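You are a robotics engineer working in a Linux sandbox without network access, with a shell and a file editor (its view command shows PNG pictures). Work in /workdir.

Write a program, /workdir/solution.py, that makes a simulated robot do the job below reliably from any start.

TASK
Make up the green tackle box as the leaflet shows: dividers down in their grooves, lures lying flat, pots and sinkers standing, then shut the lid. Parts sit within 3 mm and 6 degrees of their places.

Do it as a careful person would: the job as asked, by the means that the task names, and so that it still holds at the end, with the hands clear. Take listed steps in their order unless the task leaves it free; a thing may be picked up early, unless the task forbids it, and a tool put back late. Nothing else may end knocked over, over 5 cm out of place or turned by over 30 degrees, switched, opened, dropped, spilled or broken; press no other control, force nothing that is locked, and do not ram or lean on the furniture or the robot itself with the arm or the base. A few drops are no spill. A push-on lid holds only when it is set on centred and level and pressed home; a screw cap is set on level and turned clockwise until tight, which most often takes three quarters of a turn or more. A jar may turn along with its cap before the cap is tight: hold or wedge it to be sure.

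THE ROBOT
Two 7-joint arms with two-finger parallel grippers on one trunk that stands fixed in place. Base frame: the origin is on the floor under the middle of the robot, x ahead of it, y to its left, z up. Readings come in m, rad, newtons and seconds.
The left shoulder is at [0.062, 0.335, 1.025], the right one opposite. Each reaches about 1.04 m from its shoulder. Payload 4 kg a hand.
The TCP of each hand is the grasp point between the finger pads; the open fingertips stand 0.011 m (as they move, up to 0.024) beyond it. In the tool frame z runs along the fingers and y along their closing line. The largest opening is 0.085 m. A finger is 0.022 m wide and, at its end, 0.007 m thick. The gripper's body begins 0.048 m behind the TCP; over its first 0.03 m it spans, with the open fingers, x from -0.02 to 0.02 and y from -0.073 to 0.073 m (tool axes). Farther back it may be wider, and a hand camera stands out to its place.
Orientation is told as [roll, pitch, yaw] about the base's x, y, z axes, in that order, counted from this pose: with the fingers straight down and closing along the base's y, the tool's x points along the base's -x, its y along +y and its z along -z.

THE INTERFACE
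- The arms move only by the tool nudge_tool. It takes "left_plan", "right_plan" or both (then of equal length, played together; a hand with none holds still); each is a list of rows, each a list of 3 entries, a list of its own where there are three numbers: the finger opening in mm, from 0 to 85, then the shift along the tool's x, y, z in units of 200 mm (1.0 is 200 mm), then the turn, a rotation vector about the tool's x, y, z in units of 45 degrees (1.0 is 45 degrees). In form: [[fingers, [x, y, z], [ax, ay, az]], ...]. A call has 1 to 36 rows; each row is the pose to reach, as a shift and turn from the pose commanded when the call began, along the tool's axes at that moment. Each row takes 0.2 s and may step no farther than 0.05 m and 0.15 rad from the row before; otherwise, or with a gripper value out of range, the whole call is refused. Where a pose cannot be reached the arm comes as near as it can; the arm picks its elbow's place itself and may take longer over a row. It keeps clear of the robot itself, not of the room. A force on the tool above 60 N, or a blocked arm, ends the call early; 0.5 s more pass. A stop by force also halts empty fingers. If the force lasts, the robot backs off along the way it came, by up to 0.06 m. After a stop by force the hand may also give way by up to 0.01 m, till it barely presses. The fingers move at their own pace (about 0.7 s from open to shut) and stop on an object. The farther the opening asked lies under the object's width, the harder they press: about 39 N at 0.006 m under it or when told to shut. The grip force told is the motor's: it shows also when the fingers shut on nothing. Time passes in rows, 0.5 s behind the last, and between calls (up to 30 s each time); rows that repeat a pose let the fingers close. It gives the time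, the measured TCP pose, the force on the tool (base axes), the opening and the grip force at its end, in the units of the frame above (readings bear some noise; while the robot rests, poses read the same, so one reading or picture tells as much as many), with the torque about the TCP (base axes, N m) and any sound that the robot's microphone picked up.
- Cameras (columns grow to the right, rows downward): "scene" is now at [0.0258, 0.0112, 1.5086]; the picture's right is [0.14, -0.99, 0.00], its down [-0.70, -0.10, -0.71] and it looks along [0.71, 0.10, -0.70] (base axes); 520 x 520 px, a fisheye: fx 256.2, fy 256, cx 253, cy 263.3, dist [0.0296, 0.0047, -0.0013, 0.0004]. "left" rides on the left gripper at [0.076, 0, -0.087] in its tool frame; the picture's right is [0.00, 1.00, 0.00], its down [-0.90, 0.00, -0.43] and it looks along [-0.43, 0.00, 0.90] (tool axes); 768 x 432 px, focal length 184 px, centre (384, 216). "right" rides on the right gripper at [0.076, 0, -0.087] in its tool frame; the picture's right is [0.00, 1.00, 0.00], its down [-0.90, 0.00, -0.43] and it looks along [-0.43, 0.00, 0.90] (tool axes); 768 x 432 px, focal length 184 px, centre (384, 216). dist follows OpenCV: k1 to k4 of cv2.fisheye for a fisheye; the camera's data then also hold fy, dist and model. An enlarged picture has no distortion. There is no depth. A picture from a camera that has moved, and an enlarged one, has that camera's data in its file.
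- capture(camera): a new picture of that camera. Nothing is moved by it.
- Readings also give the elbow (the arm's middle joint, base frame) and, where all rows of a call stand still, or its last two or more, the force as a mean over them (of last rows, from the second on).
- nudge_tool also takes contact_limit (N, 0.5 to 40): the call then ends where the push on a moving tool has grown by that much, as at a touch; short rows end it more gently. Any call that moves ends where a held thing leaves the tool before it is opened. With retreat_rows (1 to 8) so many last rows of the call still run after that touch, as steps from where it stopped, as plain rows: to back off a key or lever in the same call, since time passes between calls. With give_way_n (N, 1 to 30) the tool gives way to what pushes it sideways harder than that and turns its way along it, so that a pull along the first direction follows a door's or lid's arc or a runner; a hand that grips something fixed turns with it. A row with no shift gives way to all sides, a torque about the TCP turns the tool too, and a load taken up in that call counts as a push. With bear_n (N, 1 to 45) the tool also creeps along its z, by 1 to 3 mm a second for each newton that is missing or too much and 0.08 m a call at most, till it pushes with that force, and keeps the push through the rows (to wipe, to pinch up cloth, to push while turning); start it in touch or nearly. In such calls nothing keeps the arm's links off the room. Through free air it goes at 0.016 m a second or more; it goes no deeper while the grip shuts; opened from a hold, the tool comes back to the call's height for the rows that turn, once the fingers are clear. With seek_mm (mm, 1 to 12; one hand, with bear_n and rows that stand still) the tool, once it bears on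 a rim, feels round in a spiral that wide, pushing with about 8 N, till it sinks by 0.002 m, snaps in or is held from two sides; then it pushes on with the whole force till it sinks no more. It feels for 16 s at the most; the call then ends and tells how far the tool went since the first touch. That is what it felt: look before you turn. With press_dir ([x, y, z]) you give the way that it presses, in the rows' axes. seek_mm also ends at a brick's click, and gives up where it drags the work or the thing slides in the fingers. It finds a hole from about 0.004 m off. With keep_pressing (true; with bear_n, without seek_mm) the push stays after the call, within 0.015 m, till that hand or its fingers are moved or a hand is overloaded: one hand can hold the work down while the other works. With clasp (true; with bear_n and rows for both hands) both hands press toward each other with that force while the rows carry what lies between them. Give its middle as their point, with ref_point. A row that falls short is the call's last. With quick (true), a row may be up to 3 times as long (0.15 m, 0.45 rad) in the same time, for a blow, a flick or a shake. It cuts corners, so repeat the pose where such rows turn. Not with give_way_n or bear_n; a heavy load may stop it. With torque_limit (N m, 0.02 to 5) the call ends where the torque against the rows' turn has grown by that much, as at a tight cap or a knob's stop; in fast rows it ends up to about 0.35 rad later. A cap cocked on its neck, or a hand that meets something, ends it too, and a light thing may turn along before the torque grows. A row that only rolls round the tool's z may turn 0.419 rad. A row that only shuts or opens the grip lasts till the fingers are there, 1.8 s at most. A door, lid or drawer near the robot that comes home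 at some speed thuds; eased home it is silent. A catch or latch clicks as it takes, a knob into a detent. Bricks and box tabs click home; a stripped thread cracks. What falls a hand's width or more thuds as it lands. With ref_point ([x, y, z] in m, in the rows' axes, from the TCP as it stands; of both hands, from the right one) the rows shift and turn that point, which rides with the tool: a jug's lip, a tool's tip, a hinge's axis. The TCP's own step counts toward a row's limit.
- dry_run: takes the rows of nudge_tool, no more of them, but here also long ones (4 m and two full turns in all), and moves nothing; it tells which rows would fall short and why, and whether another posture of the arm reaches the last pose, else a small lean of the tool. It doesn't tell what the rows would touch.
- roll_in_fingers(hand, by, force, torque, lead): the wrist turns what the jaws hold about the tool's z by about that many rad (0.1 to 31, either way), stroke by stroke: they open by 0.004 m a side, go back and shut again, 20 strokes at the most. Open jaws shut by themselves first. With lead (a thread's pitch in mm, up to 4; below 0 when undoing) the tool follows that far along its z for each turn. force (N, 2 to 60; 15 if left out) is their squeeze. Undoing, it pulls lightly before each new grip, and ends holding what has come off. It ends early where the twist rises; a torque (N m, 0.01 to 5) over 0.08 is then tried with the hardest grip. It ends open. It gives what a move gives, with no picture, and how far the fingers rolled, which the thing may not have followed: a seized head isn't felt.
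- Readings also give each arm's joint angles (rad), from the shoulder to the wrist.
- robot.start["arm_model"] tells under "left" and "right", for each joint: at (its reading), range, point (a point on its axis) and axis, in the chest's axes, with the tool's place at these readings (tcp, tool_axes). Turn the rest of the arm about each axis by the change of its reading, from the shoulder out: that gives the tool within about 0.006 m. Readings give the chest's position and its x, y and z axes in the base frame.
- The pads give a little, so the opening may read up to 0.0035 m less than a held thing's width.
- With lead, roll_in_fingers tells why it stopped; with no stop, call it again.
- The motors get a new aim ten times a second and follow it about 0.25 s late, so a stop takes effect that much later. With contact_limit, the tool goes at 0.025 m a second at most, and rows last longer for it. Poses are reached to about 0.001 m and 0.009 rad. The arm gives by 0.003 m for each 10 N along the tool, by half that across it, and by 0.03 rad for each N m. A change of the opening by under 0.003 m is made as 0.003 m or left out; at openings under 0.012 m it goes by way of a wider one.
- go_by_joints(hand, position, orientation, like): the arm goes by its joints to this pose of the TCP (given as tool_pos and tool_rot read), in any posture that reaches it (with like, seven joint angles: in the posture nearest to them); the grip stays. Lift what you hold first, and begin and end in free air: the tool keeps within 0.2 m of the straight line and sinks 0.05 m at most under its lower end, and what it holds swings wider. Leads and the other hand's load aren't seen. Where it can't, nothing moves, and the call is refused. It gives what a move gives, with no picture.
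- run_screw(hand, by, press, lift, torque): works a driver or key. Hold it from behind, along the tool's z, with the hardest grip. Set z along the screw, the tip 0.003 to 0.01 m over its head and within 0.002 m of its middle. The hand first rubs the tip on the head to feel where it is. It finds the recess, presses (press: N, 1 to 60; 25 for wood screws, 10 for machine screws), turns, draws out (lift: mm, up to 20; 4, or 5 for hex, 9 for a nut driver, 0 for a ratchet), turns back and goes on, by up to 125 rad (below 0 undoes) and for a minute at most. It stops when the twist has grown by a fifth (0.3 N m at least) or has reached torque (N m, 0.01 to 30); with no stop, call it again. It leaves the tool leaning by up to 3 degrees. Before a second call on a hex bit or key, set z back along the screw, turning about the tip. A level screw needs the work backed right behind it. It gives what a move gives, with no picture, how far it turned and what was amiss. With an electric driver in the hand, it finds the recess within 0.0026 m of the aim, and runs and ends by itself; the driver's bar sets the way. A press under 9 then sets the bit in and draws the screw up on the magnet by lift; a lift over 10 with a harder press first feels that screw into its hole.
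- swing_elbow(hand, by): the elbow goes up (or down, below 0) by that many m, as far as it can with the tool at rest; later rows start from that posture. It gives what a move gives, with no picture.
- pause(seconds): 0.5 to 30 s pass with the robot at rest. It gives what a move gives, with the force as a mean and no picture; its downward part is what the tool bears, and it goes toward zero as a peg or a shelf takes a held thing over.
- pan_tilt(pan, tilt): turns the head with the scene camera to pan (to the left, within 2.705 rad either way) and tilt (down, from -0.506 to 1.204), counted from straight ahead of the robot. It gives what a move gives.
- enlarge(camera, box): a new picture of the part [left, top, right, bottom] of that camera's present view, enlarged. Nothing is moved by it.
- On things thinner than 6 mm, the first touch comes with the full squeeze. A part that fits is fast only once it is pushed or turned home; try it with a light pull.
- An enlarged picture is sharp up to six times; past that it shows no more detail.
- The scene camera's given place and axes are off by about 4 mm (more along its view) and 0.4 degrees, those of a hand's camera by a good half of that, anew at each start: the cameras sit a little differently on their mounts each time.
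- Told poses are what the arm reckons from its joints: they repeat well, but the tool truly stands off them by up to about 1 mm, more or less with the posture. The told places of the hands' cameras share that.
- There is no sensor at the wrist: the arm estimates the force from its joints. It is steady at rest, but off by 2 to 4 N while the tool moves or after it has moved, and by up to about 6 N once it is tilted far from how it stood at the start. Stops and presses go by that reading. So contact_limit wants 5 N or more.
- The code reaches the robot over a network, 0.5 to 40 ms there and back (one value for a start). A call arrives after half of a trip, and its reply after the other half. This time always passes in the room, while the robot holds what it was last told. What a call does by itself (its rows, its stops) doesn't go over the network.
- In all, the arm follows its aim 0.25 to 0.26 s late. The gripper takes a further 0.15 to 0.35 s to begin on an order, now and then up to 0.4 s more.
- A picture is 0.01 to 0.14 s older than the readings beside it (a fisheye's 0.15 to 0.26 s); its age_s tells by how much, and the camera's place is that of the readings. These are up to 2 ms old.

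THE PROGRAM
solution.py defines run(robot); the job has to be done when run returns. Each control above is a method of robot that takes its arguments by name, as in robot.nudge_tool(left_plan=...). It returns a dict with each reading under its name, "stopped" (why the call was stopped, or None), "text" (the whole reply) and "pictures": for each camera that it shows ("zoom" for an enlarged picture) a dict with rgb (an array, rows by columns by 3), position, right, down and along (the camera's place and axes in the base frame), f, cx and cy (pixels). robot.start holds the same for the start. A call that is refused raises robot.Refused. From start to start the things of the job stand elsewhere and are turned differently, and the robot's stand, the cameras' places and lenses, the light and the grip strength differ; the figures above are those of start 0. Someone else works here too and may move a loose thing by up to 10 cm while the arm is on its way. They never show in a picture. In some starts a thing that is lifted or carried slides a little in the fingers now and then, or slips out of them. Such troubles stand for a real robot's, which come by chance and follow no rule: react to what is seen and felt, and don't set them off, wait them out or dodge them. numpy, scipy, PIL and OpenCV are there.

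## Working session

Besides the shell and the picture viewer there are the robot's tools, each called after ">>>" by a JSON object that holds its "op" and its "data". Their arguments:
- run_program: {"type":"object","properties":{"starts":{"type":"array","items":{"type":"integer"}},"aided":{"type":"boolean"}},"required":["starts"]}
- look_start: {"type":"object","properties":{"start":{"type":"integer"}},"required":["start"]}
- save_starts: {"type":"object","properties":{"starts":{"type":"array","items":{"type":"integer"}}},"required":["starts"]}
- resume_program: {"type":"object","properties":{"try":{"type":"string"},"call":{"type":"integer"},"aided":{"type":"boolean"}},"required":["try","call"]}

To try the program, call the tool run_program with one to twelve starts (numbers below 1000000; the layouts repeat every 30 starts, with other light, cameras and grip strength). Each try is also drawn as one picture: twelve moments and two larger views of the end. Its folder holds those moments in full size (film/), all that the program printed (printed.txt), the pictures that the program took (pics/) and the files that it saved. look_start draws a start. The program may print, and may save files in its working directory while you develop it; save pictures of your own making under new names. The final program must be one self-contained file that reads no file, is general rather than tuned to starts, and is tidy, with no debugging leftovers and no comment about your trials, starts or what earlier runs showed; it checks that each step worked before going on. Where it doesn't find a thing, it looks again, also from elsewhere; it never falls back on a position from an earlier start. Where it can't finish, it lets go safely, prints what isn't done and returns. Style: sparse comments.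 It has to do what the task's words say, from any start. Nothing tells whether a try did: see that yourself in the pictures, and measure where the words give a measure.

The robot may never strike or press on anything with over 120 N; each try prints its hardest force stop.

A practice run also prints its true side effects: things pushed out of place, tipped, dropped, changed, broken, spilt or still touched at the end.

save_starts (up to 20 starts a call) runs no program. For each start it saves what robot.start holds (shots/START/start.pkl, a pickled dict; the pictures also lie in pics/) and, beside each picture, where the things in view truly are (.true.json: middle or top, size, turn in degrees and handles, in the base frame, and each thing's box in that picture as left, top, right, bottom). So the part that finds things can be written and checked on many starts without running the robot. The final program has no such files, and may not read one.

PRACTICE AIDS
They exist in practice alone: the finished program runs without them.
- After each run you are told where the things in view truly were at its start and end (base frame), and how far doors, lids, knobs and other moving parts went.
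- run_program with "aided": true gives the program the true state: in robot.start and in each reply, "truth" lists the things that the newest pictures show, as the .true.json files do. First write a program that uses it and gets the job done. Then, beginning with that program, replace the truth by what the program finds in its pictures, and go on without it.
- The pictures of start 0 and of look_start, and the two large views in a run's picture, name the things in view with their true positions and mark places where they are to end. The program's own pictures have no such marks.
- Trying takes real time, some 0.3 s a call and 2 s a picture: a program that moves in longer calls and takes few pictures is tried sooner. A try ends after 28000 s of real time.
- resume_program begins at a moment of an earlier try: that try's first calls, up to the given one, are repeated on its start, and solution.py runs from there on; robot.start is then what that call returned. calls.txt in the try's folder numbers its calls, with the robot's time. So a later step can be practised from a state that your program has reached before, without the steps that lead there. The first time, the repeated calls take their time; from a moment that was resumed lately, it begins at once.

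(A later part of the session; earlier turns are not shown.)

View /workdir/v2.png

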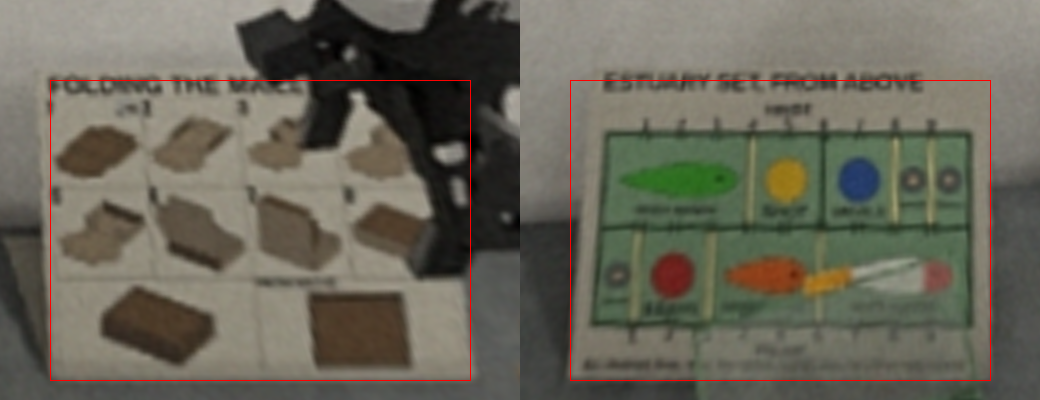

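```bash
cd /workdir && ls . src exp runs && cat src/a_base.py src/b_arm.py
```

```text
.:
build.py
cal1.py
cal2.pkl
cal2.py
cal3.pkl
cal3.py
dat.py
exp
geo.py
lib0.py
lib1.py
m0.png
m1.png
meas1.py
meas2.py
meas3.py
mont.py
pics
runs
shots
solution.py
src
start0
t0.py
t1.py
t2.py
tab.py
v.png
v2.png

exp:
cal.py
dev.py
survey.py

runs:
002_start1
004_start1
005_start1
006_start14
007_start14
008_start14
009_start9
010_start9
011_start9
012_start0
012_start19
013_start11
013_start13
013_start15
013_start17
013_start2
013_start23
013_start25
013_start26
013_start4
013_start6
014_start18
014_start39
014_start48
014_start9

src:
a_base.py
b_arm.py
bb_things.py
c_see.py
cc_find.py
d_rig.py
"""Makes up the green tackle box as its leaflet shows and shuts the lid."""
import itertools

import cv2
import numpy as np
from scipy import ndimage
from scipy.spatial.transform import Rotation

MM = 1e-3
DEG = np.pi / 180
HANDS = ("left", "right")
X, Y, Z = np.eye(3)
DOWN = np.diag([-1.0, 1.0, -1.0])
TABLE = 0.74


# ---------------------------------------------------------------- geometry

def turn(vector):
    return Rotation.from_rotvec(vector).as_matrix()


def pose(place=(0, 0, 0), rot=np.eye(3)):
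    T = np.eye(4)
    T[:3, :3], T[:3, 3] = rot, place
    return T


def inverse(T):
    return pose(-T[:3, :3].T @ T[:3, 3], T[:3, :3].T)


def apply(T, points):
    return np.asarray(points) @ T[:3, :3].T + T[:3, 3]


def shifted(T, by):
    return pose(T[:3, 3] + by, T[:3, :3])


def flat_pose(x, y, yaw=0.0, z=TABLE):
    return pose((x, y, z), turn(Z * yaw))


def yaw_of(T):
    return np.arctan2(T[1, 0], T[0, 0])


def apart(A, B):
    """Distance and angle between two poses."""
    return (np.linalg.norm(A[:3, 3] - B[:3, 3]),
            Rotation.from_matrix(A[:3, :3].T @ B[:3, :3]).magnitude())


def unit(v):
    return v / (np.linalg.norm(v, axis=-1, keepdims=True) + 1e-12)


def grid(*axes):
    return np.stack(np.meshgrid(*axes, indexing="ij"), -1).reshape(-1, len(axes))


# A block is a row of 16 numbers: centre, half sizes, axes, and the room to keep round it.

def block(x, y, z, room=0.0):
    """A block from its extents in mm."""
    ends = np.sort(np.array([x, y, z], float), axis=1) * MM
    return np.concatenate([ends.mean(1), np.diff(ends)[:, 0] / 2, np.eye(3).ravel(), [room * MM]])


def placed(T, blocks):
    """The blocks at one pose, or at each of a stack of poses."""
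    blocks = np.asarray(blocks).reshape(-1, 16)
    R, t = T[..., None, :3, :3], T[..., None, :3, 3]
    out = np.broadcast_to(blocks, T.shape[:-2] + blocks.shape).copy()
    out[..., :3] = (R @ blocks[:, :3, None])[..., 0] + t
    out[..., 6:15] = (R @ blocks[:, 6:15].reshape(-1, 3, 3)).reshape(out.shape[:-1] + (9,))
    return out


def rods(a, b, radius):
    along = unit(b - a)
    side = unit(np.cross(along, Y + 1e-3 * X))
    axes = np.stack([side, np.cross(along, side), along], -1).reshape(a.shape[:-1] + (9,))
    half = np.linalg.norm(b - a, axis=-1, keepdims=True) / 2 * Z
    return np.concatenate([(a + b) / 2, half, axes, np.full(a.shape[:-1] + (1,), radius)], -1)


def clearance(moving, fixed, enough=0.03):
    """Least gap to the fixed blocks for each set in moving (sets, blocks, 16), by separating axes."""
    gaps = np.full(len(moving), enough)
    a = moving.reshape(-1, 16)
    Rf = fixed[:, 6:15].reshape(-1, 3, 3)
    local = (a[:, :3] @ Rf.transpose(1, 0, 2).reshape(3, -1)).reshape(len(a), -1, 3)
    local = np.abs(local - np.einsum("ni,nij->nj", fixed[:, :3], Rf)) - fixed[:, 3:6]
    bound = (np.linalg.norm(a[:, 3:6], axis=1) + a[:, 15])[:, None] + fixed[:, 15] + enough
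    i, j = np.nonzero((np.maximum(local, 0) ** 2).sum(2) < bound ** 2)
    Ra = a[i, 6:15].reshape(-1, 3, 3).transpose(0, 2, 1)
    R, t = Ra @ Rf[j], (Ra @ (fixed[j, :3] - a[i, :3])[..., None])[..., 0]
    S, ha, hb = np.abs(R), a[i, 3:6], fixed[j, 3:6]
    on_a = np.abs(t) - ha - np.einsum("nij,nj->ni", S, hb)
    on_b = np.abs(np.einsum("ni,nij->nj", t, R)) - hb - np.einsum("ni,nij->nj", ha, S)
    p, q = [1, 2, 0], [2, 0, 1]
    crossed = (np.abs(t[:, q, None] * R[:, p] - t[:, p, None] * R[:, q])
               - ha[:, p, None] * S[:, q] - ha[:, q, None] * S[:, p]
               - hb[:, None, p] * S[:, :, q] - hb[:, None, q] * S[:, :, p])
    sine = np.sqrt(np.maximum(1 - R ** 2, 1e-6))
    crossed = np.where(sine > 0.05, crossed / sine, -1).reshape(-1, 9)
    gap = np.hstack([on_a, on_b, crossed]).max(1) - a[i, 15] - fixed[j, 15]
    np.minimum.at(gaps, i // moving.shape[1], gap)
    return gaps


def hidden(eye, points, blocks):
    """Which points lie behind one of the blocks."""
    R = blocks[:, 6:15].reshape(-1, 3, 3)
    start = np.einsum("ni,nij->nj", eye - blocks[:, :3], R)
    step = np.einsum("pi,nij->pnj", points - eye, R) + 1e-12
    a, b = (-blocks[:, 3:6] - start) / step, (blocks[:, 3:6] - start) / step
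    enter, leave = np.minimum(a, b).max(2), np.maximum(a, b).min(2)
    own = 1 - 1.5 * MM / np.linalg.norm(points - eye, axis=1)
    return ((enter < leave) & (enter > 0.01) & (enter < own[:, None])).any(1)


# ---------------------------------------------------------------- the arms

CAMERA = pose((0.076, 0, -0.087), np.array([[0, 1, 0], [-0.903, 0, -0.43], [-0.43, 0, 0.903]]).T)
PARKED = np.array([0.0, 0.0, 0.0, 1.45, 0.0, 1.6, 0.0])


def tip_depth(opening):
    """How far the fingertips stand beyond the TCP; both in mm."""
    return float(np.interp(opening, [0, 10, 30, 50, 70, 85], [24.4, 24.3, 23.4, 20.9, 16.3, 10.7]))


def gripper(opening):
    w, tip = opening / 2, tip_depth(opening)
    wide = np.interp(opening, [0, 30, 50], [62, 67, 69])
    parts = []
    for s in (-1, 1):
        parts += [block((-11, 11), (s * w, s * (w + 6.5)), (tip - 37.5, tip)),
                  block((-7.5, 7.5), (s * w, s * (w + 13)), (tip - 48, tip - 6)),
                  block((-14, 14), (s * w, s * (w + 21)), (tip - 48, tip - 32), 1),
                  block((-20, 20), (0, s * (w + 31)), (tip - 66, tip - 42), 3)]
    return np.array(parts + [
        block((-20, 20), (-wide, wide), (-94, tip - 80), 3),
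        block((-20, 20), (-wide + 13, wide - 13), (-94, tip - 66), 3),
        block((-38, 38), (-42, 42), (-240, -70), 3),
        block((-54, -30), (-30, 30), (-121, -78), 3),
        block((63, 97), (-16, 16), (-116, -79), 3),
        block((0, 75), (-46, 46), (-176, -123), 3)])


class Chain:
    """Kinematics of one arm, for many postures at once."""

    def __init__(self, start, hand):
        model = start["arm_model"][hand]
        axes, chest = np.array(start["chest axes"]), np.array(start["chest position"])
        self.zero, self.limits = np.array(model["at"]), np.array(model["range"])
        self.points = np.array(model["point"]) @ axes + chest
        self.axes = unit(np.array(model["axis"]) @ axes)
        self.tool = pose(np.array(model["tcp"]) @ axes + chest, (np.array(model["tool_axes"]) @ axes).T)
        self.skews = [np.cross(np.eye(3), axis) for axis in self.axes]

    def forward(self, q):
        """Tool poses, joint points and joint axes."""
        q = np.atleast_2d(q) - self.zero
        R, t = np.tile(np.eye(3), (len(q), 1, 1)), np.zeros((len(q), 3))
        points, axes = [], []
        for K, point, axis, angle in zip(self.skews, self.points, self.axes, q.T[..., None, None]):
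            points.append(R @ point + t)
            axes.append(R @ axis)
            R = R @ (np.eye(3) + np.sin(angle) * K + (1 - np.cos(angle)) * (K @ K))
            t = points[-1] - R @ point
        T = np.tile(np.eye(4), (len(q), 1, 1))
        T[:, :3, :3], T[:, :3, 3] = R, t
        return T @ self.tool, np.stack(points, 1), np.stack(axes, 1)

    def solve(self, T, swivel, guess=None):
        """Postures for the poses T with the third joint at swivel, and whether each is sound."""
        place, pointing = T[:, :3, 3], T[:, :3, 2]
        if guess is None:
            q = np.tile([0, 0.7, 0, 1.4, 0, 1.1, 0.0], (len(T), 1))
            wrist = place - 0.31 * pointing - self.points[1]
            q[:, 0] = self.axes[0, 2] * np.arctan2(wrist[:, 1], wrist[:, 0]) + 0.5 * swivel
        else:
            q = guess.copy()
        q[:, 2] = swivel
        free = [0, 1, 3, 4, 5]
        for _ in range(14 if guess is None else 6):
            now, points, axes = self.forward(q)
            z = now[:, None, :3, 2]
            miss = np.hstack([place - now[:, :3, 3], 0.3 * np.cross(z[:, 0], pointing)])
            J = np.concatenate([np.cross(axes, now[:, None, :3, 3] - points),
                                0.3 * (axes - z * (axes * z).sum(2, keepdims=True))], 2)[:, free]
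            step = np.linalg.solve(J @ J.transpose(0, 2, 1) + 1e-4 * np.eye(5), J @ miss[..., None])[..., 0]
            q[:, free] += step * np.minimum(1, 0.5 / (np.abs(step).max(1, keepdims=True) + 1e-9))
            q[:, 3] = np.maximum(q[:, 3], 0.15)
        have, want = now[:, :3, 0], T[:, :3, 0]
        q[:, 6] += np.arctan2((np.cross(have, want) * axes[:, 6]).sum(1), (have * want).sum(1))
        q[:, 6] = (q[:, 6] + np.pi) % (2 * np.pi) - np.pi
        inside = ((q > self.limits[:, 0] + 0.08) & (q < self.limits[:, 1] - 0.08)).all(1)
        return q, inside & (np.linalg.norm(miss, axis=1) < 1.5 * MM)

    def links(self, q):
        T, points, _ = self.forward(q)
        flange = T[:, :3, 3] - 0.2 * T[:, :3, 2]
        line = np.stack([points[:, 1], points[:, 3], points[:, 5], flange], 1)
        return T, rods(line[:, :-1], line[:, 1:], 0.052)
```

```bash
cd /workdir && cat src/bb_things.py src/c_see.py
```

```text
# ---------------------------------------------------------------- the things (sizes in mm)

# A shape is a list of convex pieces: points, and the mix of colours that drops across their outline.
ANY, BRIGHT, GREEN = np.zeros(3), np.ones(3) / 3, np.array([-0.5, 1.0, 0.0])
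FLOOR, RIM, ROW, PITCH = 4.0, 34.0, 29.5, 24.0
HINGE = np.array([0, 62.5, 34.5]) * MM
LID_LENGTH = 123.0


def corners(x, y, z):
    return grid(np.atleast_1d(x), np.atleast_1d(y), np.atleast_1d(z)) * MM


def lathe(profile):
    angle = np.arange(36) * 10 * DEG
    return np.vstack([np.stack([r * np.cos(angle), r * np.sin(angle), z + 0 * angle], 1) for r, z in profile]) * MM


def groove(number):
    return -120 + PITCH * number


WALLS = [((-123, 123), (-60.5, -57.5)), ((-123, 123), (57.5, 60.5)), ((-120, 120), (-1.5, 1.5)),
         ((-123, -120), (-57.5, 57.5)), ((120, 123), (-57.5, 57.5)), ((22.5, 25.5), (1.5, 57.5))]
BOX_SHAPE = [(corners(x, y, RIM), GREEN) for x, y in WALLS]
BOX_BODY = np.array([block(x, y, (0, RIM)) for x, y in WALLS] + [block((-123, 123), (-60, 60), (0, FLOOR))]
                    + [block((groove(k) - 3.45, groove(k) + 3.45), y, (0, RIM))
                       for k in range(1, 10) for y in ((-57.5, -54.5), (-4.5, 4.5), (54.5, 57.5))])
LID_FRAME = [((-123, -119), (-LID_LENGTH, -2)), ((119, 123), (-LID_LENGTH, -2)), ((-123, 123), (-LID_LENGTH, -119))]
LID_SHAPE = ([(corners(x, y, (-0.5, 2.5)), np.array([-1.0, 1.0, 0.0])) for x, y in LID_FRAME]
             + [(corners((-22, 22), (-132, -120), (-8, 3)), np.array([1.0, 0.0, -1.0]))])
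LID_OPAQUE = np.array([block(x, y, (-0.5, 2.5)) for x, y in LID_FRAME] + [block((-22, 22), (-133, -118), (-9, 4))])
LID_BODY = np.array([block((-123, 123), (-LID_LENGTH, 0), (-1, 3), 3), block((-22, 22), (-133, -118), (-9, 4), 3)])
RACK_SLOTS = [pose((0.034 * (k - 2.5), 0, 6 * MM)) for k in range(6)]
RACK_SHAPE = [(corners((-98, 98), (-22, 22), (0, 16)), np.array([1.0, 0.0, -1.0]))]
RACK_BODY = np.array([block((-98, 98), (-22, 22), (0, 16))])
CARD_SIZE, CARD_LEAN = (420, 300), pose(rot=turn(Y * 20 * DEG))
CARD_SHAPE = [(apply(CARD_LEAN, corners(0, (-210, 210), (0, 300))), BRIGHT)]
CARD_BODY = np.vstack([placed(CARD_LEAN, block((0, 10), (-210, 210), (0, 300), 8)),
                       block((100, 200), (-210, 210), (0, 282), 8), block((50, 100), (-210, 210), (0, 140), 8)])


class Kind:
    """One sort of part. It stands on its origin; a lure's head is at +x, a divider is thin along x."""

    def __init__(self, name, form, shape, body, width, hue=None):
        self.name, self.form, self.shape, self.width, self.hue = name, form, shape, width, hue
        self.body = np.array(body)
        self.cloud = np.vstack([cloud for cloud, _ in shape])
        self.middle = (self.cloud.min(0) + self.cloud.max(0)) / 2
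        self.height = self.cloud[:, 2].max()
        self.round = form in ("pot", "sinker")
        fall, axis = {"divider": (90, 1.25), "pot": (90, 14), "sinker": (101, 7.3), "lure": (0, 0)}[form]
        tipped = turn(Y * fall * DEG)
        self.fallen = pose(Z * axis * MM - tipped @ self.middle, tipped) if fall else None


def lure(name, length, width, height, cue, hue):
    along = np.array([0, 0.1, 0.25, 0.4, 0.55, 0.67, 0.8, 0.9, 0.96, 1])
    girth = np.array([0.08, 0.31, 0.61, 0.84, 0.97, 1, 0.93, 0.74, 0.5, 0.1])
    rings = lathe(zip(girth, along - 0.5))
    cloud = rings[:, [2, 0, 1]] * [length, width / 2, height / 2] + Z * height / 2 * MM
    body = [block((-length / 2, 0), (-0.42 * width, 0.42 * width), (1, height - 1)),
            block((0, length / 2), (-width / 2, width / 2), (0.5, height))]
    return Kind(name, "lure", [(cloud, np.array(cue))], body, width, hue)


def pot(name, cue, hue):
    shape = [(lathe([(14, 19), (14, 26)]), np.array(cue)), (lathe([(13.5, 0), (13.5, 26)]), ANY)]
    return Kind(name, "pot", shape, [block((-12, 12), (-12, 12), (0.5, 26))], 28, hue)


DIVIDER = Kind("divider", "divider",
               [(corners((-1.25, 1.25), (-27.5, 27.5), 29.5), BRIGHT),
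                (corners((-1.25, 1.25), (-27.5, 27.5), (0, 29.5)), np.array([0.0, 0.6, 0.0]))],
               [block((-1.25, 1.25), (-27.5, 27.5), (0.5, 29.5))], 2.5, (25, 65))
SINKER = Kind("sinker", "sinker",
              [(lathe([(8, 0), (8, 7), (7.6, 11), (6.6, 16), (5.2, 19.5), (3.6, 22)]), ANY), (lathe([(3.6, 22)]), BRIGHT)],
              [block((-7, 7), (-7, 7), (0.5, 22))], 14)
POPPER = lure("white popper", 78, 22, 17, (1, 0, 0), None)
CRANK = lure("orange crank", 54, 24, 17, (0.8, 0, -0.5), (12, 64))
MINNOW = lure("green minnow", 78, 20, 16, (0, 0.8, -0.5), (58, 120))
RED = pot("red bead pot", (1, -1, 0), (-20, 14))
YELLOW = pot("yellow shot pot", (0.5, 0.5, -1), (42, 68))
BLUE = pot("blue swivel pot", (-1, 0, 1), (195, 240))
KINDS = (DIVIDER, POPPER, CRANK, MINNOW, RED, YELLOW, BLUE, SINKER)

# The leaflet: kind, row (+1 at the hinge) and the groove number at the part's middle.
LEAFLET = [(DIVIDER, 1, 4), (DIVIDER, 1, 8), (DIVIDER, 1, 9), (DIVIDER, -1, 1), (DIVIDER, -1, 3), (DIVIDER, -1, 6),
           (MINNOW, 1, 2), (YELLOW, 1, 5), (BLUE, 1, 7), (SINKER, 1, 8.5), (SINKER, 1, 9.53),
           (SINKER, -1, 0.47), (RED, -1, 2), (CRANK, -1, 4.5), (POPPER, -1, 8)]


class Thing:
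    def __init__(self, kind, T, quality=0.0):
        self.kind, self.T, self.quality = kind, T, quality

    @property
    def place(self):
        return apply(self.T, self.kind.middle)

    @property
    def upright(self):
        return abs(self.T[2, 2]) > 0.8


def lid_pose(box, angle):
    return box @ pose(HINGE, turn(-X * angle))


# ---------------------------------------------------------------- pictures

class View:
    """A picture without distortion, and the camera that took it."""

    def __init__(self, picture, camera=None, blockers=()):
        self.rgb, self.blockers = picture["rgb"], np.reshape(blockers, (-1, 16))
        self.f, self.centre = picture["f"], np.array([picture["cx"], picture["cy"]]) - 0.5
        if camera is None:
            camera = pose(picture["position"], np.array([picture[k] for k in ("right", "down", "along")]).T)
        self.camera = camera
        self.log = cv2.GaussianBlur(np.log(self.rgb.astype(np.float32) + 12), (0, 0), 0.8)

    @property
    def eye(self):
        return self.camera[:3, 3]

    def project(self, points):
        local = (points - self.eye) @ self.camera[:3, :3]
        return self.centre + self.f * local[..., :2] / np.maximum(local[..., 2:], 1e-3)

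    def inside(self, pixels, border=2):
        return ((pixels > border) & (pixels < np.array(self.rgb.shape[1::-1]) - 1 - border)).all(-1)

    def sample(self, pixels):
        return cv2.remap(self.log, pixels.astype(np.float32), None, cv2.INTER_LINEAR,
                         borderMode=cv2.BORDER_REPLICATE)


class Map:
    """Pictures laid out flat on a level plane, in logarithmic colours; rows run along x."""

    STEP = 1.25 * MM

    def __init__(self, views, z, low=(0.12, -0.62), high=(1.0, 0.70)):
        self.low, self.z = np.array(low), z
        xs, ys = (np.arange(a, b, self.STEP) for a, b in zip(low, high))
        self.points = grid(xs, ys, [z]).reshape(len(xs), len(ys), 3)
        self.log = np.zeros(self.points.shape, np.float32)
        total = np.zeros(self.points.shape[:2], np.float32)
        for view in views:
            pixels = view.project(self.points)
            edge = np.minimum(pixels, np.array(view.rgb.shape[1::-1]) - 1 - pixels).min(2)
            weight = np.clip(edge / 30, 0, 1) ** 2
            self.log += view.sample(pixels) * weight[..., None]
            total += weight
        self.seen = total > 0.005
        self.log /= np.maximum(total, 1e-6)[..., None]

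    def place(self, index):
        return self.low + np.asarray(index) * self.STEP

    def index(self, place):
        return (np.asarray(place)[..., :2] - self.low) / self.STEP


def outline(T, shape, view, blockers=(), spacing=5.0):
    """Visible points on the outlines of a shape's convex pieces, their outward normals and cues."""
    found = []
    for cloud, cue in shape:
        points = apply(T, cloud)
        pixels = view.project(points)
        ring = cv2.convexHull(pixels.astype(np.float32), returnPoints=False)[:, 0]
        ring = np.append(ring, ring[0])
        sides = np.diff(pixels[ring], axis=0)
        length = np.concatenate([[0], np.cumsum(np.linalg.norm(sides, axis=1))])
        count = int(np.clip(length[-1] / spacing, 16, 120))
        at = np.interp((np.arange(count) + 0.5) / count * length[-1], length, np.arange(len(ring)))
        k, part = np.minimum(at.astype(int), len(sides) - 1), at[:, None] % 1
        found.append(np.hstack([points[ring[k]] * (1 - part) + points[ring[k + 1]] * part,
                                unit(sides[k, ::-1] * [1, -1]), np.tile(cue, (count, 1))]))
    found = np.vstack(found)
    found = found[view.inside(view.project(found[:, :3]))]
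    found = found[~hidden(view.eye, found[:, :3], np.vstack([view.blockers, *blockers]))]
    return found[:, :3], found[:, 3:5], found[:, 5:]


def edge_profiles(T, sights, moves, blockers, span):
    """Edge strength across the outline, and how far each move carries each outline point (pixels)."""
    parts = []
    for view, shape in sights:
        points, normals, cues = outline(T, shape, view, blockers)
        pixels = view.project(points)
        steps = moves[:, None, :3] + np.cross(moves[:, None, 3:], points - T[:3, 3])
        J = ((view.project(points + 1e-3 * steps) - pixels) * normals).sum(2).T * 1e3
        parts.append((view, pixels, normals, cues, J))
    J = np.vstack([part[4] for part in parts])
    if len(J) < 8:
        return None, None
    half = int(min(np.linalg.norm(J, axis=1).max() * span * 1.3, 150)) + 6
    across = np.arange(-half - 1, half + 2)
    strengths = []
    for view, pixels, normals, cues, _ in parts:
        if len(pixels):
            colours = view.sample(pixels[:, None] + normals[:, None] * across[:, None])
            drop = colours[:, :-2] - colours[:, 2:]
            strengths.append(np.where(cues.any(1)[:, None], (drop * cues[:, None]).sum(2), np.abs(drop).mean(2)))
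    return np.vstack(strengths), J


def fit(T, sights, moves, blockers=()):
    """Moves T, within about one of each of the moves, until each (view, shape) of sights agrees.

    A move is a shift and a turn about T's origin. Returns the pose and the share of its outline seen.
    """
    moves, random = np.array(moves, float), np.random.default_rng(0)
    total = np.zeros(len(moves))
    for span in (1.0, 0.25, 0, 0, 0):
        strength, J = edge_profiles(T, sights, moves, blockers, span)
        if strength is None:
            return T, 0.0
        half, rows = strength.shape[1] // 2, np.arange(len(J))
        crest = strength >= ndimage.maximum_filter1d(strength, 3)
        score = np.maximum(strength - 0.015, 0) * crest
        score = score / (score + 0.04)
        if span:
            best, radius = np.zeros((1, len(moves))), span
            pace = np.median(np.linalg.norm(J, axis=1))
            while radius == span or radius * pace > 1.5:
                near = ndimage.maximum_filter1d(score, 2 * int(max(1, radius * pace / 7)) + 1)
                tries = best[random.integers(len(best), size=1500)]
                tries = np.vstack([best, tries + radius * random.uniform(-1, 1, tries.shape)])
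                columns = np.clip(np.rint(tries @ J.T).astype(int) + half, 0, 2 * half)
                value = near[rows, columns].mean(1) - 0.01 * ((total + tries) ** 2).sum(1)
                best, radius = tries[np.argsort(-value)[:12]], radius / 2.5
            step = best[0]
        else:
            at = half - 3 + np.argmax(score[:, half - 3:half + 4] * np.hanning(13)[3:10], axis=1)
            before, here, after = (strength[rows, at + k] for k in (-1, 0, 1))
            miss = at - half + np.clip((after - before) / np.maximum(4 * here - 2 * before - 2 * after, 1e-6), -0.5, 0.5)
            weight = score[rows, at] / (1 + (miss / 1.2) ** 2)
            step = np.linalg.solve((J.T * weight) @ J + 4 * np.eye(len(moves)), (J.T * weight) @ miss - 4 * total)
        total += step
        twist = step @ moves
        T = pose(T[:3, 3] + twist[:3], turn(twist[3:]) @ T[:3, :3])
    return T, float((score[rows, at] / (1 + (miss / 2.5) ** 4)).mean())


def shifts(size, *directions):
    return [np.concatenate([d * size, np.zeros(3)]) for d in directions]


def turns(size, *axes):
    return [np.concatenate([np.zeros(3), a * size]) for a in axes]
```

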